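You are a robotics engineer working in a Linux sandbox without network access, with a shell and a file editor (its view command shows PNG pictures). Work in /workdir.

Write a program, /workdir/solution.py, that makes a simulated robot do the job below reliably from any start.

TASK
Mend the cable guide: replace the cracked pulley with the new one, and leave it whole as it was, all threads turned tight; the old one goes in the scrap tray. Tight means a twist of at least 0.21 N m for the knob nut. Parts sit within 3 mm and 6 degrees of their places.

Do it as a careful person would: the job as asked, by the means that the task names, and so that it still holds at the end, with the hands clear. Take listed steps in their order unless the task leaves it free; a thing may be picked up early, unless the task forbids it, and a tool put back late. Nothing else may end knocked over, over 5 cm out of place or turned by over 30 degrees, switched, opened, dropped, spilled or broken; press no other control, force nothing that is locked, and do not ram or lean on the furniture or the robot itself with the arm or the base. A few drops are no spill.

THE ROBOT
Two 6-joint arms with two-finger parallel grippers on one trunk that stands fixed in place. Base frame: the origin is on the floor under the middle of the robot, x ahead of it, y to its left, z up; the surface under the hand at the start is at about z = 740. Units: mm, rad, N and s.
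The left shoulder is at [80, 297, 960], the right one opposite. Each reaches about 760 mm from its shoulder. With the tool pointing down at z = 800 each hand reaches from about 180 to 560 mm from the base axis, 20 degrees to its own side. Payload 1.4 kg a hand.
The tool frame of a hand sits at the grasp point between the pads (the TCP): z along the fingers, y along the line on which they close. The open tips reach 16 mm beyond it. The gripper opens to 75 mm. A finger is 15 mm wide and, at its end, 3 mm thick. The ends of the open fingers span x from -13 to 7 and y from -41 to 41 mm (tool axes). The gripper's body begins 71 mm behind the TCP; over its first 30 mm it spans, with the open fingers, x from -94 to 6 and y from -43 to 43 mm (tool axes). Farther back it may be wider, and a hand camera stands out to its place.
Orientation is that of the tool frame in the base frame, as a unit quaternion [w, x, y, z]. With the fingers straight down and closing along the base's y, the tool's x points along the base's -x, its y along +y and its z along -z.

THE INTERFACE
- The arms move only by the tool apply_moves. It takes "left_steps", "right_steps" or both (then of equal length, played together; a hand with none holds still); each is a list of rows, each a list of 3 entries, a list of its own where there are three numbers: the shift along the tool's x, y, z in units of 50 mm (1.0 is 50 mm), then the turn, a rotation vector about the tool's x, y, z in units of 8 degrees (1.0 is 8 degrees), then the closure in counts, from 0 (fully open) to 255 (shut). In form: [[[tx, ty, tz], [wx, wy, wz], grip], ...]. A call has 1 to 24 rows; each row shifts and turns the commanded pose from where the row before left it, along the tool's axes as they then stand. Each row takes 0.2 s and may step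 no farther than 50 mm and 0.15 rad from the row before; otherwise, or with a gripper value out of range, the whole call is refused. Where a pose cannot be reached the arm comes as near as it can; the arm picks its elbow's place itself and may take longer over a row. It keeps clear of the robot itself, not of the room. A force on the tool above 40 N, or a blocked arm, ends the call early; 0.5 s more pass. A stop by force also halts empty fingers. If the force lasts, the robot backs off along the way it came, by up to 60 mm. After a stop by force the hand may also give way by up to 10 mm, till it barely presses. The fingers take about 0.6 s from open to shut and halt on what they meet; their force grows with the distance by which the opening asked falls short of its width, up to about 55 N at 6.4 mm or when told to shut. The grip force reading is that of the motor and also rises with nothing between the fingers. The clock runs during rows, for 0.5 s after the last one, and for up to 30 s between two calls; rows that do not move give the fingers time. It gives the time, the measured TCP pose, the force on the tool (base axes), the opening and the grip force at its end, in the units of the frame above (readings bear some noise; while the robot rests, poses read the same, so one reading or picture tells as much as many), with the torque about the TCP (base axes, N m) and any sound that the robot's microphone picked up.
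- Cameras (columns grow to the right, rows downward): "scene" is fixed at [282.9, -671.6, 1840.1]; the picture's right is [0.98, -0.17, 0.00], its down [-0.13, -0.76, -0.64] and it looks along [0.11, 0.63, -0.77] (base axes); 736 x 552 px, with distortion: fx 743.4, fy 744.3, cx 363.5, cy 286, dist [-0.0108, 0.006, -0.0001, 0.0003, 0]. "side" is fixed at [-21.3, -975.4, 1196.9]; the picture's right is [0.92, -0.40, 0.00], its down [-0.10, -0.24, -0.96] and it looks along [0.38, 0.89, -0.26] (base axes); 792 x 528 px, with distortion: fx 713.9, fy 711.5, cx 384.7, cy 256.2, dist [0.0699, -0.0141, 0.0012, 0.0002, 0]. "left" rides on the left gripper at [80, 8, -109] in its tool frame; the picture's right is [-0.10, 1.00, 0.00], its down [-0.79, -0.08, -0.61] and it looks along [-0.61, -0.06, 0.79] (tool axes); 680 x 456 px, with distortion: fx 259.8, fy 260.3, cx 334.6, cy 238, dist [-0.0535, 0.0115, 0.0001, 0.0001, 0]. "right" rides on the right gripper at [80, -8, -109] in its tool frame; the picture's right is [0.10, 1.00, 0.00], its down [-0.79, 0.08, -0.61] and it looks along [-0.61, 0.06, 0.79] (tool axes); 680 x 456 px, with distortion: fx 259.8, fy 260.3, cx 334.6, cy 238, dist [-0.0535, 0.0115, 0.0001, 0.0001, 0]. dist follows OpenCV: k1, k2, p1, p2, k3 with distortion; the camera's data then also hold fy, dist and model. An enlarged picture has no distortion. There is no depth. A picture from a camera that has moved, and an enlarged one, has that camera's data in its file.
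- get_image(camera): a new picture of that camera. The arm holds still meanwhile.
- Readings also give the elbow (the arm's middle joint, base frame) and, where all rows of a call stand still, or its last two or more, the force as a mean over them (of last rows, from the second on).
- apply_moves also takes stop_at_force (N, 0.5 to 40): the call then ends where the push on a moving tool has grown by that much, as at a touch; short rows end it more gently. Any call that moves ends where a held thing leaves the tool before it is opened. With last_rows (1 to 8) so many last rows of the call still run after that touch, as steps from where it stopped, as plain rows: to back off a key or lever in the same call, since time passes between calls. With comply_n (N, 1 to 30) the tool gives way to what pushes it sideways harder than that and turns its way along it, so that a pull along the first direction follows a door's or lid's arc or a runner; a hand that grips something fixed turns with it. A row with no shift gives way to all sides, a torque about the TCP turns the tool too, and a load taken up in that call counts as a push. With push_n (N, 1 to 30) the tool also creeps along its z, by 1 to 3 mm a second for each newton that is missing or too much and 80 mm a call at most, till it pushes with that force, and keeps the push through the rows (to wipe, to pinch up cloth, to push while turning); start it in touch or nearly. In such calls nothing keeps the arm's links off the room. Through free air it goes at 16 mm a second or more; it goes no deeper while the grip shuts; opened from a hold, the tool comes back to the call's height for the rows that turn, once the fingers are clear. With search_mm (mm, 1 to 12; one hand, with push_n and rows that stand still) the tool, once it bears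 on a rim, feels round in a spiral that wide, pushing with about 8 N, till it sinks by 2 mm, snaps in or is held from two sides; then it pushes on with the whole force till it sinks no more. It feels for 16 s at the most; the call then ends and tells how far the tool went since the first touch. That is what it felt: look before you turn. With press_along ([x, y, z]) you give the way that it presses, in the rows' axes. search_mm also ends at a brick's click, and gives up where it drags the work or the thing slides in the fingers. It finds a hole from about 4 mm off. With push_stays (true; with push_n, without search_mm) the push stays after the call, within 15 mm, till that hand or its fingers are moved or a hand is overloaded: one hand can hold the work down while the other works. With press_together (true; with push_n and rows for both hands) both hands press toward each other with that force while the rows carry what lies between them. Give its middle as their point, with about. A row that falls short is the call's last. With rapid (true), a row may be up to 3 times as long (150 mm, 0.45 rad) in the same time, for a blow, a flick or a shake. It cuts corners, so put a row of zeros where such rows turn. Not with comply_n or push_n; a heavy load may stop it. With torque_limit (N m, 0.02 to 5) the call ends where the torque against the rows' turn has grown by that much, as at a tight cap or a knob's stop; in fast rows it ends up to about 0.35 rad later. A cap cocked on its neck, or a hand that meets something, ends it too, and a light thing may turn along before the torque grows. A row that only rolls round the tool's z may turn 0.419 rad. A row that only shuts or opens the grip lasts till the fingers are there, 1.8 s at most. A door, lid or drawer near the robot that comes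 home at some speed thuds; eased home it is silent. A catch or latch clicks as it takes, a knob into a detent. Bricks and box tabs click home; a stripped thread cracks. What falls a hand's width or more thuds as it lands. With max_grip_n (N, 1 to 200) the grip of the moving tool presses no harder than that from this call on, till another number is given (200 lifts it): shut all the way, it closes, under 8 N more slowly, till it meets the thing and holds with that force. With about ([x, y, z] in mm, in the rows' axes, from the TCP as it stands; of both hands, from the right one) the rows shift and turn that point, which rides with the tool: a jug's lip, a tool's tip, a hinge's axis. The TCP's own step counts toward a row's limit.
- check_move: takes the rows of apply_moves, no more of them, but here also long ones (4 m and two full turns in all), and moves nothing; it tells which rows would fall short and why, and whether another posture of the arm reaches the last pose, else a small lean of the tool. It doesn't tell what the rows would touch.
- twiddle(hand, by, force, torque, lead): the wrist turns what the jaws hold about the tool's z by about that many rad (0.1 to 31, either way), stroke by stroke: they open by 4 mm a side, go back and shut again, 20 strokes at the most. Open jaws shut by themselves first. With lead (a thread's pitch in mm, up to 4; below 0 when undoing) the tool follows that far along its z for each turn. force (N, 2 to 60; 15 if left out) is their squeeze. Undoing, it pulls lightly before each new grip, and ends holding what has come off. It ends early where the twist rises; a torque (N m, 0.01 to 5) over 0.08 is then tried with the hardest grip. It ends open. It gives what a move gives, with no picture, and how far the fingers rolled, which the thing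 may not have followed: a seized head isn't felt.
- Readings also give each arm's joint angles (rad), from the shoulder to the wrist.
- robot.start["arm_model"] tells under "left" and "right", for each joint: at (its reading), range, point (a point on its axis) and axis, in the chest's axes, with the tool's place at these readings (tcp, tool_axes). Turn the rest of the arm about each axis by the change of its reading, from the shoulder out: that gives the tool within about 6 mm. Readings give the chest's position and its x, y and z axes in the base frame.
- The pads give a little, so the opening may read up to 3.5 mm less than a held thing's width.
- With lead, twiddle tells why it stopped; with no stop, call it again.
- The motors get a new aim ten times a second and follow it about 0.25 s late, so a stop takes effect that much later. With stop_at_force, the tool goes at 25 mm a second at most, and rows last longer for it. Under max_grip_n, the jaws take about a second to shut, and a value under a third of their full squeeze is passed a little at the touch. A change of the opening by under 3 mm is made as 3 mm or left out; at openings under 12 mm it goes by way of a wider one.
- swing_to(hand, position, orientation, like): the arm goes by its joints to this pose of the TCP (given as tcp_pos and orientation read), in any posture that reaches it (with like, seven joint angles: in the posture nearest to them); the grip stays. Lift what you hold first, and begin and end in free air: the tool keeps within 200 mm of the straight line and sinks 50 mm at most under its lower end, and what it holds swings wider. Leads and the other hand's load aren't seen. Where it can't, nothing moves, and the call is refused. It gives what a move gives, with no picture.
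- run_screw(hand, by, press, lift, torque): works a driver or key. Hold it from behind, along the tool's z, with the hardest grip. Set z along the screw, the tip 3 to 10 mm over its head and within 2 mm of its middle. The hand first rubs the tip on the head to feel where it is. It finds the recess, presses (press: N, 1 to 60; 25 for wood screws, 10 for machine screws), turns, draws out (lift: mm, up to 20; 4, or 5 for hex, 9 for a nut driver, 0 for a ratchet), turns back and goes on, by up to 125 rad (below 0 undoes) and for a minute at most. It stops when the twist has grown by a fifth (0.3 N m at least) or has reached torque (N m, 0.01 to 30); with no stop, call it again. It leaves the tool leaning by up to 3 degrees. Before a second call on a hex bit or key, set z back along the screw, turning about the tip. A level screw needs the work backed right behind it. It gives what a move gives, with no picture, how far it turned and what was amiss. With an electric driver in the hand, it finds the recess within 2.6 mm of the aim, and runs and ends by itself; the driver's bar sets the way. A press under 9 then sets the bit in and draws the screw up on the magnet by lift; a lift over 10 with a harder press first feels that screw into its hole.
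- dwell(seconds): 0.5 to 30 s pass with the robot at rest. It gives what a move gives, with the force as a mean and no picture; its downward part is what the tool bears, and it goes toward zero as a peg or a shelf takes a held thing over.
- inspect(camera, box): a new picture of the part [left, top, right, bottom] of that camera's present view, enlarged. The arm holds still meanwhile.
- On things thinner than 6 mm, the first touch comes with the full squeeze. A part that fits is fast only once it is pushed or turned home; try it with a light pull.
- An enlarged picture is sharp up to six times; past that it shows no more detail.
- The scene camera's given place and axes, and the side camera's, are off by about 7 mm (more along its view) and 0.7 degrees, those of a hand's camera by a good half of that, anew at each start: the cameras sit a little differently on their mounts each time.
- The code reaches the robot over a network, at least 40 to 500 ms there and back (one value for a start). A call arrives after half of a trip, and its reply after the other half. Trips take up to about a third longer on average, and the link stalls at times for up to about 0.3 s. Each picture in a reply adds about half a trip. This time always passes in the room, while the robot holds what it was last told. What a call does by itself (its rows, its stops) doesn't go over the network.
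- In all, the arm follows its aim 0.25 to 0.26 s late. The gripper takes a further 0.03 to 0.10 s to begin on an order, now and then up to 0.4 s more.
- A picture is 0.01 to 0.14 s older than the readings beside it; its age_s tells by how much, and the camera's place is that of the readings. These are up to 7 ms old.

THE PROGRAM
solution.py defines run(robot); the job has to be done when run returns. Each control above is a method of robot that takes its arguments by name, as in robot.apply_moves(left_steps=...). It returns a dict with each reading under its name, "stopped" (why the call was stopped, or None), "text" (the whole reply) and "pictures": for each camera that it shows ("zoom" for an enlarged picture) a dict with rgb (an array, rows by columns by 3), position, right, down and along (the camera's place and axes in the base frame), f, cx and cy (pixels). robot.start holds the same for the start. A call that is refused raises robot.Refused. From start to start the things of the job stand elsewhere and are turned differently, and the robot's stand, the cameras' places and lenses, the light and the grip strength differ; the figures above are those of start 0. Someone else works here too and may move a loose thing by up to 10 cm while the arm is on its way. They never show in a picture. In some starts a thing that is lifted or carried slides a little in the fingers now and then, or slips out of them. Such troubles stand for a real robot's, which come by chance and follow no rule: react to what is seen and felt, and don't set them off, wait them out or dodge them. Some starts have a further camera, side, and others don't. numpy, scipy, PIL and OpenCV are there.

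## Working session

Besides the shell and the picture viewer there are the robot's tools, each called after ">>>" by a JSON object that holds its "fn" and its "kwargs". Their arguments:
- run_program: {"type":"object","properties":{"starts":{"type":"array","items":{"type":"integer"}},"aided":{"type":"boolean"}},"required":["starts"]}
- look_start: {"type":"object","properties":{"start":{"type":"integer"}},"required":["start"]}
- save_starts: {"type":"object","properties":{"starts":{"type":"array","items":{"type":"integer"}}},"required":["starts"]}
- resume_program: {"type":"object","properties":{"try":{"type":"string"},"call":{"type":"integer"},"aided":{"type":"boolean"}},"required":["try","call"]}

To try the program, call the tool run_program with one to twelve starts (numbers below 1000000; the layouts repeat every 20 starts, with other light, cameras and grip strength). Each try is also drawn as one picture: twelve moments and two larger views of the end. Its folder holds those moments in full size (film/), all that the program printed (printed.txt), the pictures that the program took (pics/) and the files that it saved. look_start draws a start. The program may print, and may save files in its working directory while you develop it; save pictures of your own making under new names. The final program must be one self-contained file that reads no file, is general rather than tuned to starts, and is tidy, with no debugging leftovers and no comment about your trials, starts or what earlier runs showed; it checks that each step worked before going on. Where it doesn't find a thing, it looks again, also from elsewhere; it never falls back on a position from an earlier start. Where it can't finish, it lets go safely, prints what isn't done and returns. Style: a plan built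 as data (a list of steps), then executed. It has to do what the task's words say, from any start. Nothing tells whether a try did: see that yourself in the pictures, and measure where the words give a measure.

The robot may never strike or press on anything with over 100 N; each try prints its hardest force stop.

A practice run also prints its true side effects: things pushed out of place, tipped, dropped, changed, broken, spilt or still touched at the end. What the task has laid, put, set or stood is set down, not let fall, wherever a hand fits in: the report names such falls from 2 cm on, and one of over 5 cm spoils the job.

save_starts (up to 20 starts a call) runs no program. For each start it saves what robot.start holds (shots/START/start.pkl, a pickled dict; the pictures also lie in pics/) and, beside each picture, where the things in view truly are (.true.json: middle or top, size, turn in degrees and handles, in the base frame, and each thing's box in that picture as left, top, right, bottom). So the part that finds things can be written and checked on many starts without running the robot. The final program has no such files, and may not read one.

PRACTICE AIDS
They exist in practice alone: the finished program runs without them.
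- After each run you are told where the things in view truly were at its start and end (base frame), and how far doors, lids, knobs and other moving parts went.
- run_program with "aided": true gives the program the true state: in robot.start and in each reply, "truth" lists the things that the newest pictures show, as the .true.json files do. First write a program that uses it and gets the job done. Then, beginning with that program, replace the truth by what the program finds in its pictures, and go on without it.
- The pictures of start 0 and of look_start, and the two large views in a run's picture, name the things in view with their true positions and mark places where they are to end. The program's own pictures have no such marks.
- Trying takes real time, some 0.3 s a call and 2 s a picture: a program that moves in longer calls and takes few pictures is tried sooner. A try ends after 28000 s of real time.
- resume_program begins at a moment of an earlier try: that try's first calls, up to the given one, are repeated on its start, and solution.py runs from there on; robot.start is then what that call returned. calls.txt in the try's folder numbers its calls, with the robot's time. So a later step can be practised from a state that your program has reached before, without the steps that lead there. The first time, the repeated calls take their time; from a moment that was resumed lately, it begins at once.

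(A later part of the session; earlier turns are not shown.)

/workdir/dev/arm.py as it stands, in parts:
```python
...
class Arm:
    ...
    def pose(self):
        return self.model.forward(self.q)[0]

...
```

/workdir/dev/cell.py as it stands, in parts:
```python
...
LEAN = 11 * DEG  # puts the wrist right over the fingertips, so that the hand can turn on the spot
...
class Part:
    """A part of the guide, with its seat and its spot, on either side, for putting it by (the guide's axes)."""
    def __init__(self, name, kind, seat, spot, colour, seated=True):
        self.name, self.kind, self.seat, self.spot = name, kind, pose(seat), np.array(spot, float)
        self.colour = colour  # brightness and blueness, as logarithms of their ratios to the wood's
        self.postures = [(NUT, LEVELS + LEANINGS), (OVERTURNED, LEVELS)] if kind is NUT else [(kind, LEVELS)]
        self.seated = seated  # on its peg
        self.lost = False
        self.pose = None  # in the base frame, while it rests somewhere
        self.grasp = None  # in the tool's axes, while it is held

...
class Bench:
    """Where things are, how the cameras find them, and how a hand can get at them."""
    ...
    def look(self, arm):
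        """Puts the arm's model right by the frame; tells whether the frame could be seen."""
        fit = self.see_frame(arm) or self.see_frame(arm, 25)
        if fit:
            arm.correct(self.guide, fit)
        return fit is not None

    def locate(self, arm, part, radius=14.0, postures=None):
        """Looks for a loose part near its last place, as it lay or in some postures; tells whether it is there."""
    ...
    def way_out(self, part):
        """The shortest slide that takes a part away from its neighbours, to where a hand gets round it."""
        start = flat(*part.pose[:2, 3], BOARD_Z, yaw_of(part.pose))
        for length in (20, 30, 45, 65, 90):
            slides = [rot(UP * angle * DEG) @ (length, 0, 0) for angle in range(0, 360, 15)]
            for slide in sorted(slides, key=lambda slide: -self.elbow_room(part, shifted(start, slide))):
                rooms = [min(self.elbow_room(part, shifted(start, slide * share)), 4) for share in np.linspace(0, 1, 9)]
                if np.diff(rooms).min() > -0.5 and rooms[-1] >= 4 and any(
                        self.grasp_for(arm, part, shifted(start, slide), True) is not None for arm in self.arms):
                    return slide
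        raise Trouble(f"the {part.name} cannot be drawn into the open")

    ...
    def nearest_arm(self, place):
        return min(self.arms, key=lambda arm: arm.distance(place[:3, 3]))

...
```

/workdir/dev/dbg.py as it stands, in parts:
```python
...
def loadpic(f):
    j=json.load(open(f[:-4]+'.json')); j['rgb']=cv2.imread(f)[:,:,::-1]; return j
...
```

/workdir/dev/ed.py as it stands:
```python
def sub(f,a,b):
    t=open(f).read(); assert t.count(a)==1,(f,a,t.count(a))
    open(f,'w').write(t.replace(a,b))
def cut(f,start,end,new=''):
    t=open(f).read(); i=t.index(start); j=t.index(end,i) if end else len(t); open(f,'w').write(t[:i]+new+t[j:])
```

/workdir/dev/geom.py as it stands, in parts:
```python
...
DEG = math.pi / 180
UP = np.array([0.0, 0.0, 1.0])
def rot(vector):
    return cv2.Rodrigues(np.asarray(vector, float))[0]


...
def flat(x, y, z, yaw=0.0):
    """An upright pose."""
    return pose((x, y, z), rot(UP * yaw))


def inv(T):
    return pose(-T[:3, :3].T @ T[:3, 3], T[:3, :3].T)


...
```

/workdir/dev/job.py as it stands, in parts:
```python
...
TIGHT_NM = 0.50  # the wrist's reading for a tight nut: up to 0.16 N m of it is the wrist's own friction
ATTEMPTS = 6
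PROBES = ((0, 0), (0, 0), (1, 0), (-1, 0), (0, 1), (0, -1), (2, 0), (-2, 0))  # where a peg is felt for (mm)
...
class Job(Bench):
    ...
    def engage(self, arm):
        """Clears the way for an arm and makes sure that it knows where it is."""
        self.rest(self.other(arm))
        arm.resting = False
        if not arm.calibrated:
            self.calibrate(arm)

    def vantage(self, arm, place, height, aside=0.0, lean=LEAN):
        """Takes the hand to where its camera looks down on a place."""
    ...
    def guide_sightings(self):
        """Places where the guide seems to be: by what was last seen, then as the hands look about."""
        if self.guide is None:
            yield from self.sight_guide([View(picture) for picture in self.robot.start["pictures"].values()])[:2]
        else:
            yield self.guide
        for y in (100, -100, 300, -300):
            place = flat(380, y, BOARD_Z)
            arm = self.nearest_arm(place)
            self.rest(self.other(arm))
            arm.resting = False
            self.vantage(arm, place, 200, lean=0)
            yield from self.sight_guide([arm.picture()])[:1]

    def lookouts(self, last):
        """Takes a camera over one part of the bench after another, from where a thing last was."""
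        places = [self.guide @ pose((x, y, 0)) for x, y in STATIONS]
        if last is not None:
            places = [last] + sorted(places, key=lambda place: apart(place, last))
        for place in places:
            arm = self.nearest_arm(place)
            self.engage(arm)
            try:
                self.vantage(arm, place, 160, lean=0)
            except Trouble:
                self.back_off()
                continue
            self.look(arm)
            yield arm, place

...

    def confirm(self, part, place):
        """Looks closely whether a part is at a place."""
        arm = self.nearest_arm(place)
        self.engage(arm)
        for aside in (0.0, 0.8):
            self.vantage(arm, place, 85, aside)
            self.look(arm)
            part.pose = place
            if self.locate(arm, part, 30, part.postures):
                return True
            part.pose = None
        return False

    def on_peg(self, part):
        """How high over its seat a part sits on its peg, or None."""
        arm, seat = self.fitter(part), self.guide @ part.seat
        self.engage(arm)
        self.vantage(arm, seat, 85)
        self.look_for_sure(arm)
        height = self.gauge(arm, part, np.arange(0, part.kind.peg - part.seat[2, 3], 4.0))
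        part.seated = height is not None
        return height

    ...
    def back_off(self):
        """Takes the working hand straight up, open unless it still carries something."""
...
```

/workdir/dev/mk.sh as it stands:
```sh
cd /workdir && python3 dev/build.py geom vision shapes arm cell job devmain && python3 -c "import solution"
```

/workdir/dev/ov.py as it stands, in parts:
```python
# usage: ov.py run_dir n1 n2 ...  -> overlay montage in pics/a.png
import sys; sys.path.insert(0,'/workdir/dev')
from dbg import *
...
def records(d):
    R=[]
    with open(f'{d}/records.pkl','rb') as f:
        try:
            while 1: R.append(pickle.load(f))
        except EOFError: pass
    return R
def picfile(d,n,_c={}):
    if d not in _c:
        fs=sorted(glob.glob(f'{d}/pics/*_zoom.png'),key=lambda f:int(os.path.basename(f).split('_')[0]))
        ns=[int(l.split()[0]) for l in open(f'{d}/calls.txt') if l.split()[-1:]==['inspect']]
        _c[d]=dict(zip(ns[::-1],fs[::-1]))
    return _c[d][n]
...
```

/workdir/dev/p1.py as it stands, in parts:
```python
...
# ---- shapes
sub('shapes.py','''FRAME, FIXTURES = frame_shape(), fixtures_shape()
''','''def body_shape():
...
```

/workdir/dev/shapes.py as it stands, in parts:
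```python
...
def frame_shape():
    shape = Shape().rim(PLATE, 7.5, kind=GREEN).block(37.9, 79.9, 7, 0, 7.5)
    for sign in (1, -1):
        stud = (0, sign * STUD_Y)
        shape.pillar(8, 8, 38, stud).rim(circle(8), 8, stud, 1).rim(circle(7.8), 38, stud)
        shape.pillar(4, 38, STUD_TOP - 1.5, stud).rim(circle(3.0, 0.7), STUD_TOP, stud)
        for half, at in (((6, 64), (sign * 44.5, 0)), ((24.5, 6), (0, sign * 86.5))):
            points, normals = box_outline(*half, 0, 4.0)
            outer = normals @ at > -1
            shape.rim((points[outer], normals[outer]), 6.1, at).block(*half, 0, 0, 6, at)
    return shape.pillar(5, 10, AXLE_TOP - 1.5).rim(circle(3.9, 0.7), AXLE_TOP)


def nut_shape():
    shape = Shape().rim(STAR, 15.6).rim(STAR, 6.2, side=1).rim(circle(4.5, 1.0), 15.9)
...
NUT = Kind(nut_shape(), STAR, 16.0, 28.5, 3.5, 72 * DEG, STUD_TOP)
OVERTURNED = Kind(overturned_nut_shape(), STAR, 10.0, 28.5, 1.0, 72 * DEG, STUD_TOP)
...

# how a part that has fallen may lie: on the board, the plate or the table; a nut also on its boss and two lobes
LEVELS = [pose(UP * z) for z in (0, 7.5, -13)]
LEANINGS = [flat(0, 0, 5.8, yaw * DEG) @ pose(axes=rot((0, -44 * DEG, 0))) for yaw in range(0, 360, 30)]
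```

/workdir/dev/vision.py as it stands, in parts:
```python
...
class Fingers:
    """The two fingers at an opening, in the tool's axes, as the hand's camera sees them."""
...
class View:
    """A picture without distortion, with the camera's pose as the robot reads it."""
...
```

```bash
cd /workdir/dev; python3 - <<'E'
import sys; sys.path.insert(0,'/workdir/dev')
from ed import *
cut('shapes.py','''# how a part that has fallen''',None,'''

def leanings(height, tilt):
    return [flat(0, 0, height, yaw * DEG) @ pose(axes=rot((0, -tilt, 0))) for yaw in range(0, 360, 30)]


# how a part that has fallen may lie: on the board, the plate or the table, or with one side on the fence;
# a nut also on its boss and two lobes, or upside down
LYING = [pose(UP * z) for z in (0, 7.5, -13)] + leanings(7, 20 * DEG)
NUT_POSTURES = [(NUT, LYING + leanings(5.9, 44 * DEG)), (OVERTURNED, LYING)]
''')
sub('shapes.py','''AXLE_TOP)


def leanings''','''AXLE_TOP)

@@def leanings''') if False else None
sub('cell.py','''[(NUT, LEVELS + LEANINGS), (OVERTURNED, LEVELS)] if kind is NUT else [(kind, LEVELS)]''','''NUT_POSTURES if kind is NUT else [(kind, LYING)]''')
sub('cell.py','''(20, 30, 45, 65, 90)''','''(30, 45, 65, 90)''')
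sub('job.py','''ATTEMPTS = 6''','''ATTEMPTS = 8''')
sub('job.py','''            arm = self.nearest_arm(place)
            self.engage(arm)
            try:
                self.vantage(arm, place, 160, lean=0)
            except Trouble:
                self.back_off()
                continue
            self.look(arm)
            yield arm, place
''','''            if self.peers_at(place, 160, lean=0):
                yield self.nearest_arm(place), place
''')
sub('job.py','''    def lookouts(self, last):''','''    def peers_at(self, place, height, aside=0.0, lean=LEAN):
        """Takes the nearer hand's camera over a place; tells whether it got there."""
        arm = self.nearest_arm(place)
        self.engage(arm)
        try:
            self.vantage(arm, place, height, aside, lean)
        except Trouble:
            self.back_off()
            return False
        self.look(arm)
        return True

    def lookouts(self, last):''')
cut('job.py','''    def confirm(self, part, place):''','''    def on_peg(''','''    def confirm(self, part, place):
        """Looks closely whether a part is at a place, however it lies."""
        last = part.pose
        for aside in (0.0, 0.8):
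            if self.peers_at(place, 85, aside):
                part.pose = place
                if self.locate(self.nearest_arm(place), part, 30, part.postures):
                    return True
                part.pose = last
        return False

''')
E
tail -18 shapes.py; sh mk.sh
cat > t21.py <<'E'
# offline check of locate-with-postures on recorded pictures
import sys,time; sys.path.insert(0,'/workdir'); sys.path.insert(0,'/workdir/dev')
import ov, solution as S, numpy as np
S.note=lambda *a: print(*a); S.record=lambda *a: None
def shp(n):
    if not isinstance(n,str): return S.Fingers(n)
    o=getattr(S,n); return o.shape if isinstance(o,S.Kind) else o
def test(run,n,kind,xy,colour):
    d='/workdir/runs/'+run; r=[r for r in ov.records(d) if r['n']==n][0]
    v=S.View(ov.loadpic(ov.picfile(d,n))); cov=[(shp(s),T) for s,T in r['covers']]
    class A: pass
    a=A(); a.eye=S.flat(0,0,S.BOARD_Z)@S.inv(cov[0][1]); a.picture=lambda *x: v; a.wood=np.array([150,120,90.])
    b=S.Bench.__new__(S.Bench); b.covers=lambda *x: cov
    p=S.Part('p',kind,(0,0,0),(0,0),colour); p.pose=S.flat(*xy,S.BOARD_Z); t=time.time()
    print(run,n,b.locate(a,p,30,p.postures),'%.1fs'%(time.time()-t))
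for n in (250,253,272,275): test('030_start47',n,S.PULLEY,(6,-110),(-.2,0))
for n in (257,260,282): test('030_start47',n,S.PULLEY,(73,-18) if n<270 else (-83,-49),(-.2,0))
for n in (173,176,179,182): test('026_start43',n,S.NUT,(-38,158),(-.7,.4))
for n in (265,268): test('026_start46',n,S.COLLAR,(-22,-76),(0,-.5))
E
python3 t21.py
```

```text
# foot; period: the turn that leaves it looking the same (0 for any); peg: the top of what it goes on
Kind = namedtuple("Kind", "shape outline height width tip period peg")
NUT = Kind(nut_shape(), STAR, 16.0, 28.5, 3.5, 72 * DEG, STUD_TOP)
OVERTURNED = Kind(overturned_nut_shape(), STAR, 10.0, 28.5, 1.0, 72 * DEG, STUD_TOP)
BAR = Kind(bar_shape(), BAR_OUTLINE, 8.0, 34.0, 1.0, 180 * DEG, STUD_TOP)
COLLAR = Kind(collar_shape(), circle(11), 9.0, 22.0, 1.2, 0.0, AXLE_TOP)
PULLEY = Kind(pulley_shape(), circle(26), 18.0, 52.0, 1.5, 0.0, AXLE_TOP)



def leanings(height, tilt):
    return [flat(0, 0, height, yaw * DEG) @ pose(axes=rot((0, -tilt, 0))) for yaw in range(0, 360, 30)]


# how a part that has fallen may lie: on the board, the plate or the table, or with one side on the fence;
# a nut also on its boss and two lobes, or upside down
LYING = [pose(UP * z) for z in (0, 7.5, -13)] + leanings(7, 20 * DEG)
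NUT_POSTURES = [(NUT, LYING + leanings(5.9, 44 * DEG)), (OVERTURNED, LYING)]
  locate p 0.74 171 [  10.1 -118.   764. ] tilt 25.2 like 0.82 (-0.46, -0.11) 
030_start47 250 True 4.9s
  locate p 0.72 172 [  10.  -118.2  764.2] tilt 25.3 like 0.81 (-0.51, -0.1) 
030_start47 253 True 4.8s
  locate p 0.78 172 [  10.  -118.   763.9] tilt 25.3 like 0.83 (-0.43, -0.11) 
030_start47 272 True 4.0s
  locate p 0.74 172 [   9.7 -118.   764. ] tilt 25.2 like 0.82 (-0.48, -0.11) 
030_start47 275 True 4.2s
  locate p 0.15 112 [ 64.7  -6.9 762.2] tilt 22.9 like 0.77 (-0.56, -0.11) 
030_start47 257 False 4.2s
  locate p 0.16 163 [ 63.6 -25.4 766.9] tilt 2.3 like 0.84 (-0.46, -0.1) 
030_start47 260 False 4.5s
  locate p 0.18 166 [-102.7  -39.7  766.1] tilt 36.2 like 0.28 (0.12, 0.33) 
030_start47 282 False 4.5s
  locate p 0.46 115 [-34.8 154.8 758.3] tilt 43.7 like 0.88 (-0.7, 0.29) 
  locate p 0.27 154 [-34.4 156.5 758.2] tilt 38.3 like 0.80 (-1.16, 0.38) OVER
026_start43 173 False 9.2s
  locate p 0.63 113 [-34.6 155.8 759.2] tilt 44.6 like 0.86 (-1.02, 0.33) 
  locate p 0.21 160 [-25.9 147.1 761.5] tilt 37.5 like 0.78 (-1.07, 0.29) OVER
026_start43 176 True 10.9s
  locate p 0.57 113 [-35.8 155.9 761.4] tilt 44.8 like 0.88 (-0.75, 0.29) 
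  locate p 0.25 155 [-34.5 155.2 756.6] tilt 32.3 like 0.78 (-1.14, 0.33) OVER
026_start43 179 True 13.1s
  locate p 0.68 114 [-34.1 156.  758.4] tilt 44.3 like 0.93 (-0.89, 0.34) 
  locate p 0.25 157 [-28.2 151.8 757.7] tilt 26.7 like 0.90 (-0.93, 0.33) OVER
026_start43 182 True 10.2s
  locate p 0.84 135 [-25.7 -56.6 760. ] tilt 0.1 like 0.81 (-0.45, -0.47) 
026_start46 265 True 3.5s
  locate p 0.74 135 [-26.  -55.6 759.6] tilt 0.2 like 0.85 (-0.4, -0.49) 
026_start46 268 True 6.7s
```

```bash
cd /workdir && cat dev/cfg.json && wc -l dev/{geom,vision,shapes,arm,cell,job}.py && cat dev/build.py dev/mk.sh
```

```text
{"exec":"/workdir/dev/e6.py"}
   83 dev/geom.py
  385 dev/vision.py
  108 dev/shapes.py
  324 dev/arm.py
  396 dev/cell.py
  712 dev/job.py
 2008 total
import sys,re
args=sys.argv[1:]; final='--final' in args; args=[a for a in args if a!='--final']
out=''
for f in args:
    t=open(f'/workdir/dev/{f}.py').read()
    t=''.join(l for l in t.splitlines(True) if '# DEV' not in l and not(final and '# DBG' in l))
    out+=t.strip('\n')+'\n\n\n'
open('/workdir/solution.py','w').write(out.rstrip('\n')+'\n')
cd /workdir && python3 dev/build.py geom vision shapes arm cell job devmain && python3 -c "import solution"
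```

```bash
cd /workdir && cat dev/geom.py dev/vision.py
```

```text
import copy
import math
from collections import namedtuple
from contextlib import suppress

import cv2
import numpy as np
from scipy.spatial.transform import Rotation

# ---------------------------------------------------------------- geometry

DEG = math.pi / 180
UP = np.array([0.0, 0.0, 1.0])


def rot(vector):
    return cv2.Rodrigues(np.asarray(vector, float))[0]


def rotvec(matrix):
    return Rotation.from_matrix(matrix).as_rotvec()


def nearest_rotation(matrix):
    return Rotation.from_matrix(matrix).as_matrix()


def pose(position=(0, 0, 0), axes=None):
    out = np.eye(4)
    out[:3, 3] = position
    if axes is not None:
        out[:3, :3] = axes
    return out


def flat(x, y, z, yaw=0.0):
    """An upright pose."""
    return pose((x, y, z), rot(UP * yaw))


def inv(T):
    return pose(-T[:3, :3].T @ T[:3, 3], T[:3, :3].T)


def apply(T, points):
    return np.asarray(points, float) @ T[:3, :3].T + T[:3, 3]


def shifted(T, offset):
    return pose(T[:3, 3] + offset, T[:3, :3])


def yaw_of(T):
    return math.atan2(T[1, 0] - T[0, 1], T[0, 0] + T[1, 1])


def heading_of(tool):
    """The yaw of a tool that points down."""
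    return math.atan2(-tool[0, 1], tool[1, 1])


def tilt_of(T):
    return math.acos(np.clip(T[2, 2], -1, 1))


def wrap(angle, period=2 * math.pi):
    return (angle + period / 2) % period - period / 2


def norm(vector):
    return float(np.linalg.norm(vector))


def turn_between(a, b):
    """The shortest rotation that takes direction a to direction b."""
    axis = np.cross(a, b)
    return rot(axis / (norm(axis) + 1e-12) * math.atan2(norm(axis), a @ b))


def downward(yaw=0.0, lean=0.0):
    """Tool axes, fingers down; a positive lean tips the wrist over to the camera's side."""
    return rot(UP * yaw) @ np.diag([-1.0, 1.0, -1.0]) @ rot((0, -lean, 0))

from geom import *  # DEV

# ---------------------------------------------------------------- shapes

ANY, GREEN, RED = 0, 1, 2  # the kind of contrast that an edge is known by


def box_outline(half_x, half_y, radius, step):
    """Points and outward normals round a box with rounded corners (a disc, if all are equal)."""
    points, normals = [], []
    core = np.array([half_x - radius, half_y - radius])
    for quarter, sign in enumerate([(1, 1), (-1, 1), (-1, -1), (1, -1)]):
        corner = core * sign
        count = max(int(round(radius * math.pi / 2 / step)), 4 if radius > 1 else 0)
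        for angle in (quarter + (np.arange(count) + 0.5) / max(count, 1)) * math.pi / 2:
            normals.append((math.cos(angle), math.sin(angle)))
            points.append(corner + radius * np.array(normals[-1]))
        angle = (quarter + 1) * math.pi / 2
        out = np.array([math.cos(angle), math.sin(angle)])
        length = 2 * core[quarter % 2]
        count = int(round(length / step))
        for run in (np.arange(count) + 0.5) / max(count, 1) * length:
            normals.append(out)
            points.append(corner + radius * out + run * np.array([-out[1], out[0]]))
    return np.array(points), np.array(normals)


def circle(radius, step=1.5):
    return box_outline(radius, radius, radius, step)


def star_outline(harmonics, count=60):
    """Points and outward normals round a five-lobed knob, one lobe along x."""
    angle = np.arange(count) * 2 * math.pi / count
    radius = sum(a * np.cos(5 * k * angle) for k, a in enumerate(harmonics))
    slope = sum(-5 * k * a * np.sin(5 * k * angle) for k, a in enumerate(harmonics))
    out = np.c_[np.cos(angle), np.sin(angle)]
    normals = out - (slope / radius)[:, None] * np.c_[-out[:, 1], out[:, 0]]
    return out * radius[:, None], normals / np.linalg.norm(normals, axis=1)[:, None]


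class Shape:
    """A part as a camera sees it: rims, upright round walls, and blocks that hide things."""

    def __init__(self):
        self.points = np.zeros((0, 3))
        self.tangents = np.zeros((0, 3))
        self.normals = np.zeros((0, 3))
        self.facing = np.zeros((0, 3))
        self.kinds = np.zeros(0, int)
        self.walls = []
        self.blocks = []
        self.fringe = 0.0  # how far the part may stand out beyond its blocks

    def rim(self, outline, z, at=(0, 0), side=0, kind=ANY):
        """A level edge; with side = 1 (or -1) it shows only where its outer (inner) wall does."""
        points, normals = outline
        count = len(points)
        normals = np.c_[normals, np.zeros(count)]
        self.points = np.r_[self.points, np.c_[points + at, np.full(count, z)]]
        self.tangents = np.r_[self.tangents, np.cross(UP, normals)]
        self.normals = np.r_[self.normals, normals]
        self.facing = np.r_[self.facing, normals * side if side else np.tile(UP, (count, 1))]
        self.kinds = np.r_[self.kinds, np.full(count, kind)]
        return self

    def block(self, half_x, half_y, radius, low, high, at=(0, 0)):
        self.blocks.append((np.array(at, float), np.array([half_x, half_y]) - radius, radius, low, high))
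        return self

    def pillar(self, radius, low, high, at=(0, 0)):
        self.walls.append((np.array(at, float), radius, np.arange(low + 1, high - 0.5, 2.0)))
        return self.block(radius, radius, radius, low, high, at)

    def edges(self, eye):
        """The edge points that face an eye at this place: points, tangents, normals, kinds."""
        sight = eye - self.points
        shown = (self.facing * sight).sum(1) > 0.12 * np.linalg.norm(sight, axis=1)
        parts = [(self.points[shown], self.tangents[shown], self.normals[shown], self.kinds[shown])]
        for at, radius, heights in self.walls:
            way = eye[:2] - at
            if norm(way) < radius + 0.15 * eye[2]:
                continue
            for sign in (1, -1):
                angle = math.atan2(way[1], way[0]) + sign * math.acos(radius / norm(way))
                out = np.tile([math.cos(angle), math.sin(angle), 0], (len(heights), 1))
                parts.append((out * radius + np.r_[at, 0] + heights[:, None] * UP,
                              out * 0 + UP, out, np.full(len(heights), ANY)))
        return [np.concatenate(column) for column in zip(*parts)]

    def hides(self, points, eye, margin):
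        """Which points lie behind this shape, grown by the margin, as seen from the eye."""
        hidden = np.zeros(len(points), bool)
        margin += self.fringe * (margin > 0)
        sight = eye - points
        run = sight[:, :2] / np.maximum(sight[:, 2:], 1e-3)
        for at, core, radius, low, high in self.blocks:
            near = np.maximum(low - points[:, 2], 0.3)
            far = high - points[:, 2]
            start = points[:, :2] - at
            if core.any():
                rises = near[:, None] + (far - near)[:, None] * np.linspace(0, 1, 5)
            else:
                closest = -(start * run).sum(1) / ((run * run).sum(1) + 1e-9)
                rises = np.clip(closest, near, np.maximum(near, far))[:, None]
            place = np.abs(start[:, None] + rises[:, :, None] * run[:, None]) - core
            outside = np.linalg.norm(np.maximum(place, 0), axis=2) + np.minimum(place.max(2), 0)
            hidden |= (far > near) & (outside.min(1) < radius + margin)
        return hidden

    def distance(self, points, floor=None):
        """How far each point is from this shape; with a floor, as seen from above what rises over it."""
        nearest = np.full(len(points), np.inf)
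        for at, core, radius, _, high in self.blocks:
            place = np.abs(points[:, :2] - at) - core
            across = np.linalg.norm(np.maximum(place, 0), axis=1) + np.minimum(place.max(1), 0)
            above = points[:, 2] - high if floor is None else -np.inf if high > floor else np.inf
            nearest = np.minimum(nearest, np.maximum(across - radius - self.fringe, above))
        return nearest


class Fingers:
    """The two fingers at an opening, in the tool's axes, as the hand's camera sees them."""

    OUTER = np.array([[7.0, 3.05, 15.3], [7.5, 7.25, -11.5], [7.5, 23.2, -50.0]])
    INNER = np.array([[7.0, 0.0, 16.0], [-4.1, 0.0, 16.0], [-17.3, 0.0, 1.0], [-24.5, 0.0, -8.5]])
    TIP = np.array([[7.0, 0.3, 16.0], [7.0, 2.2, 16.0]])

    def __init__(self, gap):
        self.gap = gap

    def edges(self, eye):
        points, tangents = [], []
        for line, step in ((self.OUTER, 1.5), (self.INNER, 2.0), (self.TIP, 0.5)):
            for a, b in zip(line, line[1:]):
                count = int(norm(b - a) / step)
                for sign in (1, -1):
                    mirror = np.array([1, sign, 1])
                    along = (np.arange(count)[:, None] + 0.5) / count
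                    points.append((a + along * (b - a) + (0, self.gap / 2, 0)) * mirror)
                    tangents.append(np.tile((b - a) / norm(b - a) * mirror, (count, 1)))
        points, tangents = np.concatenate(points), np.concatenate(tangents)
        return points, tangents, np.cross(tangents, eye - points) / 150, np.full(len(points), ANY)

    def hides(self, points, eye, margin):
        if margin < 0:
            return np.zeros(len(points), bool)
        margin += 0.8
        sight = points - eye
        front = eye + sight * ((7 - eye[0]) / np.minimum(sight[:, :1], -1e-3))
        beyond = np.abs(front[:, 1]) - self.gap / 2
        thickness = np.interp(-front[:, 2], -self.OUTER[:, 2], self.OUTER[:, 1])
        by_front = (front[:, 2] < 16 + margin) & (beyond > -margin) & (beyond < thickness + margin)
        wall = np.sign(sight[:, 1:2]) * self.gap / 2
        side = eye + sight * ((wall - eye[1]) / (sight[:, 1:2] + 1e-9))
        depth = np.minimum(16, 20.5 + 1.1 * side[:, 0])
        by_side = (np.abs(points[:, 1]) > self.gap / 2 - margin) & (side[:, 0] < 7) \
            & (side[:, 2] < depth + 3 * margin)
        return (points[:, 0] < 7 + margin) & (by_front | by_side | (front[:, 2] < -57))


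# ---------------------------------------------------------------- pictures

class View:
    """A picture without distortion, with the camera's pose as the robot reads it."""

    def __init__(self, picture):
        rgb = np.ascontiguousarray(picture["rgb"])
        self.f = float(picture["f"])
        self.centre = np.array([picture["cx"], picture["cy"]], float)
        self.usable = np.ones(rgb.shape[:2], np.uint8)
        if "dist" in picture:
            given = np.array([[self.f, 0, self.centre[0]],
                              [0, picture.get("fy", self.f), self.centre[1]], [0, 0, 1]])
            wanted = given.copy()
            wanted[1, 1] = self.f
            lens = np.array(picture["dist"], float)
            rgb = cv2.undistort(rgb, given, lens, None, wanted)
            self.usable = cv2.undistort(self.usable, given, lens, None, wanted)
        self.rgb = rgb
        self.smooth = cv2.GaussianBlur(rgb.astype(np.float32), (0, 0), 0.7)
        axes = np.array([picture["right"], picture["down"], picture["along"]]).T
        self.pose = pose(picture["position"], nearest_rotation(axes))

    def reduced(self, f):
        """The same picture with fewer pixels, at a focal length of f if that is shorter."""
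        if f > 0.8 * self.f:
            return self
        view, scale = copy.copy(self), f / self.f
        small = cv2.resize(self.rgb, None, fx=scale, fy=scale, interpolation=cv2.INTER_AREA)
        view.f, view.centre, view.rgb = f, (self.centre + 0.5) * scale - 0.5, small
        view.smooth = cv2.GaussianBlur(small.astype(np.float32), (0, 0), 0.6)
        view.usable = cv2.resize(self.usable, small.shape[1::-1], interpolation=cv2.INTER_NEAREST)
        return view

    def project(self, points):
        """Pixels of points given in the camera's axes."""
        return self.centre + self.f * points[..., :2] / np.maximum(points[..., 2:], 1.0)

    def box_round(self, points, margin):
        """A box of the picture's own proportions round points given in the camera's axes."""
        size = np.array(self.usable.shape[::-1], float)
        pixels = np.clip(self.project(points), 0, size)
        low, high = pixels.min(0) - margin, pixels.max(0) + margin
        half = size / 2 * np.clip(((high - low) / size).max(), 1 / 6, 1)
        middle = np.clip((low + high) / 2, half, size - half)
        return [int(value) for value in np.r_[middle - half, middle + half]]

    def shows(self, pixels, border=3):
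        height, width = self.usable.shape
        column, row = np.rint(np.clip(pixels, -1e4, 1e4)).astype(int).T
        inside = (column >= border) & (row >= border) & (column < width - border) & (row < height - border)
        return inside & (self.usable[np.clip(row, 0, height - 1), np.clip(column, 0, width - 1)] > 0)

    def sample(self, pixels):
        pixels = pixels.astype(np.float32)
        return cv2.remap(self.smooth, pixels[..., 0], pixels[..., 1], cv2.INTER_LINEAR,
                         borderMode=cv2.BORDER_REPLICATE)

    def colour_at(self, points):
        """The usual colour at those of some points (in the camera's axes) that the picture shows."""
        pixels = self.project(points)
        shown = self.shows(pixels)
        return np.median(self.sample((pixels[shown] if shown.any() else pixels)[None])[0], axis=0)


def visible_edges(view, shape, T, others=()):
    """The shape's edge points in sight at pose T (camera axes): points, pixels, normals, kinds."""
    eye = inv(T)[:3, 3]
    points, tangents, normals, kinds = shape.edges(eye)
    seen = apply(T, points)
    pixels = view.project(seen)
    keep = view.shows(pixels) & (seen[:, 2] > 20) & ~shape.hides(points, eye, -0.05)
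    for other, place in others:
        back = inv(place)
        keep &= ~other.hides(apply(back, seen), back[:3, 3], 0.7)
    along = view.project(apply(T, points + 0.1 * tangents)) - pixels
    across = np.c_[along[:, 1], -along[:, 0]] / (np.linalg.norm(along, axis=1)[:, None] + 1e-9)
    outward = view.project(apply(T, points + 0.1 * normals)) - pixels
    across *= np.where((across * outward).sum(1) < 0, -1, 1)[:, None]
    return points[keep], pixels[keep], across[keep], kinds[keep]


def tint(colours, kind):
    red, green, blue = np.moveaxis(colours, -1, 0)
    return ((green - red) if kind == GREEN else (red - green)) / (red + green + 16)


def edge_candidates(view, pixels, across, kinds, reach):
    """For each point, the offsets of the strongest edges across it, and their strengths (0 to 1)."""
    steps = np.arange(-reach - 2, reach + 3)
    line = pixels[:, None] + steps[None, :, None] * across[:, None]
    along = np.c_[-across[:, 1], across[:, 0]][:, None]
    colours = sum(view.sample(line + shift * along) for shift in (-1.2, 0, 1.2)) / 3
    change = np.linalg.norm(colours[:, 2:] - colours[:, :-2], axis=2)
    contrast = change / (np.linalg.norm(colours[:, 1:-1], axis=2) + 40)
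    fit = np.ones_like(contrast)
    for kind in (GREEN, RED):
        chosen = kinds == kind
        shade = cv2.blur(tint(colours, kind), (3, 1))[chosen]
        padded = np.pad(shade, ((0, 0), (1, 1)), "edge")
        fit[chosen] = np.clip((padded[:, :-4] - padded[:, 4:]) / 0.05, 0.15, 1.5)
    before, here, after = change[:, :-2], change[:, 1:-1], change[:, 2:]
    peak = (here > before) & (here >= after)
    offsets = steps[2:-2] + 0.5 * (before - after) / np.minimum(before - 2 * here + after, -1e-6)
    strength = peak * (fit * contrast ** 2 / (contrast ** 2 + 0.06 ** 2))[:, 1:-1]
    best = np.argsort(-strength, axis=1)[:, :5]
    return np.take_along_axis(offsets, best, 1), np.take_along_axis(strength, best, 1)


COARSE, FINE = 2.0, 5.0  # pixels to the millimetre
Fit = namedtuple("Fit", "pose score count covariance")


def fit_shape(view, shape, guess, spread, others=(), reach=8, start=None):
    """Fits a shape's edges to a picture.

    Poses are in camera axes; spread holds the guess's six uncertainties (mm, rad, the shape's
    own axes). The score is the share of the edge points in sight that found an edge.
    """
    T = (guess if start is None else start).copy()
    prior = np.diag(1 / np.asarray(spread, float) ** 2)
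    for span, widths in ((reach, (reach / 2, reach / 2, reach / 3, reach / 4)),
                         (max(reach // 2, 4), (2.0, 1.5, 1.2)), (3, (1.0, 0.8, 0.8))):
        points, pixels, across, kinds = visible_edges(view, shape, T, others)
        count = len(points)
        if count < 10:
            return Fit(T, 0.0, count, np.linalg.inv(prior))
        offsets, strengths = edge_candidates(view, pixels, across, kinds, span)
        for width in widths:
            seen = apply(T, points)
            misses = offsets - ((view.project(seen) - pixels) * across).sum(1)[:, None]
            likely = strengths * np.exp(-0.5 * (misses / width) ** 2)
            total = likely.sum(1)
            target = (likely * misses).sum(1) / (total + 1e-9)
            weight = total / (total + 0.15) / (2 * width) ** 2
            slope = np.c_[across, -(across * seen[:, :2]).sum(1) / seen[:, 2]] * (view.f / seen[:, 2:])
            slope = slope @ T[:3, :3]
            J = np.c_[slope, np.cross(points, slope)]
            away = inv(T) @ guess
            covariance = np.linalg.inv(J.T @ (J * weight[:, None]) + prior)
            step = covariance @ (J.T @ (weight * target) + prior @ np.r_[away[:3, 3], rotvec(away[:3, :3])])
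            T = T @ pose(step[:3], rot(step[3:]))
    return Fit(T, float(np.minimum(likely.max(1), 1).mean()), count, covariance)


def merit(fit):
    return fit.score * fit.count ** 0.3


def preferred(expected, others):
    """The best of the fits that keep to what is expected, unless another is clearly better."""
    usual, other = max(expected, key=merit), max(others, key=merit)
    return other if merit(other) > 1.07 * merit(usual) else usual


def best_fit(view, shape, guess, spread, others=(), tries=8, enough=0.8, middle=0.0):
    """fit_shape from several starts, each scattered about the best so far, and from coarse to fine."""
    random = np.random.default_rng(1)
    distance = norm(apply(guess, UP * middle))
    coarse, fine = view.reduced(COARSE * distance), view.reduced(FINE * distance)
    scatter = np.minimum(spread, (1.5, 1.5, 2.0, 0.03, 0.03, 0.1 if spread[5] > 0.2 else 0.02))
    lift = pose(UP * middle)
    best = fit_shape(fine, shape, guess, spread, others)
    start = guess
    for attempt in range(tries):
        if attempt % 2 == 0 and coarse is not view:
            start = fit_shape(coarse, shape, guess, spread, others, start=start).pose
        best = max(best, fit_shape(fine, shape, guess, spread, others, start=start), key=merit)
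        if attempt >= tries // 3 and best.score > enough:
            break
        step = random.normal(size=6) * scatter
        start = best.pose @ lift @ pose(step[:3], rot(step[3:])) @ inv(lift)
    return best


def find_outline(view, plane, outline, radius, yaws=(0.0,), kind=ANY, others=(), count=4):
    """Where a flat outline lies in a plane (its pose in camera axes), within a radius of its origin.

    Gives the best few places as (score, x, y, yaw).
    """
    points, normals = outline
    size = float(np.linalg.norm(points, axis=1).max())
    cell = max(0.8, size / 45, radius / 220)
    half = int((radius + size) / cell) + 3
    line = np.arange(-half, half + 1) * cell
    grid = np.stack([*np.meshgrid(line, line), np.zeros((len(line), len(line)))], -1)
    seen = apply(plane, grid)
    pixels = view.project(seen)
    valid = view.shows(pixels.reshape(-1, 2)).reshape(grid.shape[:2]) & (seen[..., 2] > 20)
    coarse = seen[::3, ::3]
    for other, place in others:
        back = inv(place)
        hidden = other.hides(apply(back, coarse.reshape(-1, 3)), back[:3, 3], 1.0).reshape(coarse.shape[:2])
        valid &= ~np.kron(hidden, np.ones((3, 3), bool))[:len(line), :len(line)]
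    colours = cv2.GaussianBlur(view.sample(pixels), (0, 0), 1.0)
    layers = np.log(colours + 25) if kind == ANY else 3 * tint(colours, kind)[..., None]
    dx, dy = (cv2.Sobel(layers, cv2.CV_32F, *order, scale=1 / 8).reshape(layers.shape) for order in ((1, 0), (0, 1)))
    energy = (dx * dx + dy * dy).sum(2) + 0.03 ** 2
    if kind == ANY:
        field = [(dx * dx - dy * dy).sum(2) / energy, (2 * dx * dy).sum(2) / energy]
    else:
        field = [-dx[..., 0] / np.sqrt(energy), -dy[..., 0] / np.sqrt(energy)]
    field = [cv2.GaussianBlur((layer * valid).astype(np.float32), (0, 0), 0.8) for layer in field]
    reach = int(size / cell) + 2
    scores = []
    for yaw in yaws:
        turn = rot(UP * yaw)[:2, :2]
        column, row = (np.rint(points @ turn.T / cell).astype(int) + reach).T
        angle = (np.arctan2(normals[:, 1], normals[:, 0]) + yaw) * (2 if kind == ANY else 1)
        total = 0
        for layer, wave in zip(field, (np.cos(angle), np.sin(angle))):
            template = np.zeros((2 * reach + 1,) * 2, np.float32)
            np.add.at(template, (row, column), wave / len(points))
            total = total + cv2.filter2D(layer, -1, template, borderType=cv2.BORDER_CONSTANT)
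        scores.append(total)
    which, score = np.argmax(scores, 0), np.max(scores, 0)
    score[np.hypot(grid[..., 0], grid[..., 1]) > radius] = -1
    places = []
    while len(places) < count and score.max() > 0.08:
        row, column = np.unravel_index(score.argmax(), score.shape)
        places.append((float(score[row, column]), line[column], line[row], yaws[which[row, column]]))
        score[np.hypot(grid[..., 0] - line[column], grid[..., 1] - line[row]) < max(4, size / 5)] = -1
    return places
```

```bash
cd /workdir && cat dev/shapes.py
```

```text
from vision import *  # DEV

# ---------------------------------------------------------------- the parts' sizes (mm)

BOARD_Z = 753.0  # the parts board's top, near enough: the cameras measure from the guide itself
STUD_Y = 56.0
STUD_TOP = 64.0
AXLE_TOP = 48.3
PLATE = box_outline(38, 80, 7, 2.5)
STAR = star_outline((13.9, 1.9))
BAR_OUTLINE = box_outline(17, 73, 17, 2.5)
TRAY_RIM = box_outline(55, 60, 9, 3.0)


def frame_shape():
    shape = Shape().rim(PLATE, 7.5, kind=GREEN).block(37.9, 79.9, 7, 0, 7.5)
    for sign in (1, -1):
        stud = (0, sign * STUD_Y)
        shape.pillar(8, 8, 38, stud).rim(circle(8), 8, stud, 1).rim(circle(7.8), 38, stud)
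        shape.pillar(4, 38, STUD_TOP - 1.5, stud).rim(circle(3.0, 0.7), STUD_TOP, stud)
        for half, at in (((6, 64), (sign * 44.5, 0)), ((24.5, 6), (0, sign * 86.5))):
            points, normals = box_outline(*half, 0, 4.0)
            outer = normals @ at > -1
            shape.rim((points[outer], normals[outer]), 6.1, at).block(*half, 0, 0, 6, at)
    return shape.pillar(5, 10, AXLE_TOP - 1.5).rim(circle(3.9, 0.7), AXLE_TOP)


def nut_shape():
    shape = Shape().rim(STAR, 15.6).rim(STAR, 6.2, side=1).rim(circle(4.5, 1.0), 15.9)
    shape.fringe = 4.5
    return shape.block(11.5, 11.5, 11.5, 6.5, 15.5).block(4, 4, 4, 0, 6)


def overturned_nut_shape():
    shape = Shape().rim(STAR, 9.8).rim(STAR, 0.4, side=1).rim(circle(8.5, 1.0), 15.4).rim(circle(4.4, 1.0), 15.4)
    shape.fringe = 4.5
    return shape.block(11.5, 11.5, 11.5, 0.5, 9.5).block(8.2, 8.2, 8.2, 10, 15.3)


def bar_shape():
    shape = Shape().rim(BAR_OUTLINE, 7.4).rim(BAR_OUTLINE, 0.6, side=1)
    for y, radius in ((-STUD_Y, 4.6), (0, 5.5), (STUD_Y, 4.6)):
        shape.rim(circle(radius, 1.0), 8, (0, y))
    return shape.block(16.9, 72.9, 16.9, 0.6, 7.4)


def collar_shape():
    shape = Shape().rim(circle(11, 1.0), 8.5).rim(circle(11, 1.0), 0.5, side=1)
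    return shape.rim(circle(5.3, 1.0), 8.6).pillar(11, 0.5, 8.5)


def pulley_shape():
    shape = Shape().rim(circle(26, 2.0), 17.3).rim(circle(5.25, 1.0), 17.4)
    for z in (12.9, 5.3, 1.0):
        shape.rim(circle(26, 3.5), z, side=1)
    return shape.block(25.9, 25.9, 25.9, 13, 17.3).block(25.9, 25.9, 25.9, 1, 5.3).block(20, 20, 20, 5, 13)


def fixtures_shape():
    """What stands round the guide: the table, the board, its two rails and the leaning leaflet."""
    shape = Shape().block(900, 900, 0, -60, -19).block(135, 350, 0, -13, -6, (-30, 0))
    for y in (185, 255):
        shape.block(31, 5, 0, 0, 8, (-32, y))
    for top in range(0, 260, 15):
        shape.block(100, 235, 0, -13, top, (213 + 0.72 * top, 0))
    return shape


def body_shape():
    """The robot's beam and the feet of its arms, with the margin that it keeps round them (base frame)."""
    shape = Shape().block(115, 450, 0, 600, 865, (60, 0))
    for y in (300, -300):
        shape.block(48, 48, 48, 855, 1000, (60, y))
    return shape


def hand_hull(gap):
    """Points on the outside of the fingers, the gripper and its camera, in the tool's axes."""
    half = gap / 2
    levels = ((16, (-6, 7), (half, half + 4)), (0, (-18, -5, 7), (half, half + 6)),
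              (-12, (-28, -10, 8), (half, half + 8)), (-26, (-43, -18, 8), (half, half + 13)),
              (-40, (-58, -25, 8), (half, half + 19)), (-71, (-94, -44, 6), (15, 45)),
              (-105, (-94, 6, 105), (15, 45)), (-140, (-94, 110), (20, 60)))
    return np.array([(x, sign * y, z) for z, xs, ys in levels for x in xs for y in ys for sign in (1, -1)], float)


FRAME, FIXTURES, BODY = frame_shape(), fixtures_shape(), body_shape()
TRAY = Shape().rim(TRAY_RIM, 30, kind=RED).block(55, 60, 9, 0, 30)

# outline: of the top face; width: between the fingers; tip: the fingertips' height over the part's
# foot; period: the turn that leaves it looking the same (0 for any); peg: the top of what it goes on
Kind = namedtuple("Kind", "shape outline height width tip period peg")
NUT = Kind(nut_shape(), STAR, 16.0, 28.5, 3.5, 72 * DEG, STUD_TOP)
OVERTURNED = Kind(overturned_nut_shape(), STAR, 10.0, 28.5, 1.0, 72 * DEG, STUD_TOP)
BAR = Kind(bar_shape(), BAR_OUTLINE, 8.0, 34.0, 1.0, 180 * DEG, STUD_TOP)
COLLAR = Kind(collar_shape(), circle(11), 9.0, 22.0, 1.2, 0.0, AXLE_TOP)
PULLEY = Kind(pulley_shape(), circle(26), 18.0, 52.0, 1.5, 0.0, AXLE_TOP)



def leanings(height, tilt):
    return [flat(0, 0, height, yaw * DEG) @ pose(axes=rot((0, -tilt, 0))) for yaw in range(0, 360, 30)]


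# how a part that has fallen may lie: on the board, the plate or the table, or with one side on the fence;
# a nut also on its boss and two lobes, or upside down
LYING = [pose(UP * z) for z in (0, 7.5, -13)] + leanings(7, 20 * DEG)
NUT_POSTURES = [(NUT, LYING + leanings(5.9, 44 * DEG)), (OVERTURNED, LYING)]
```

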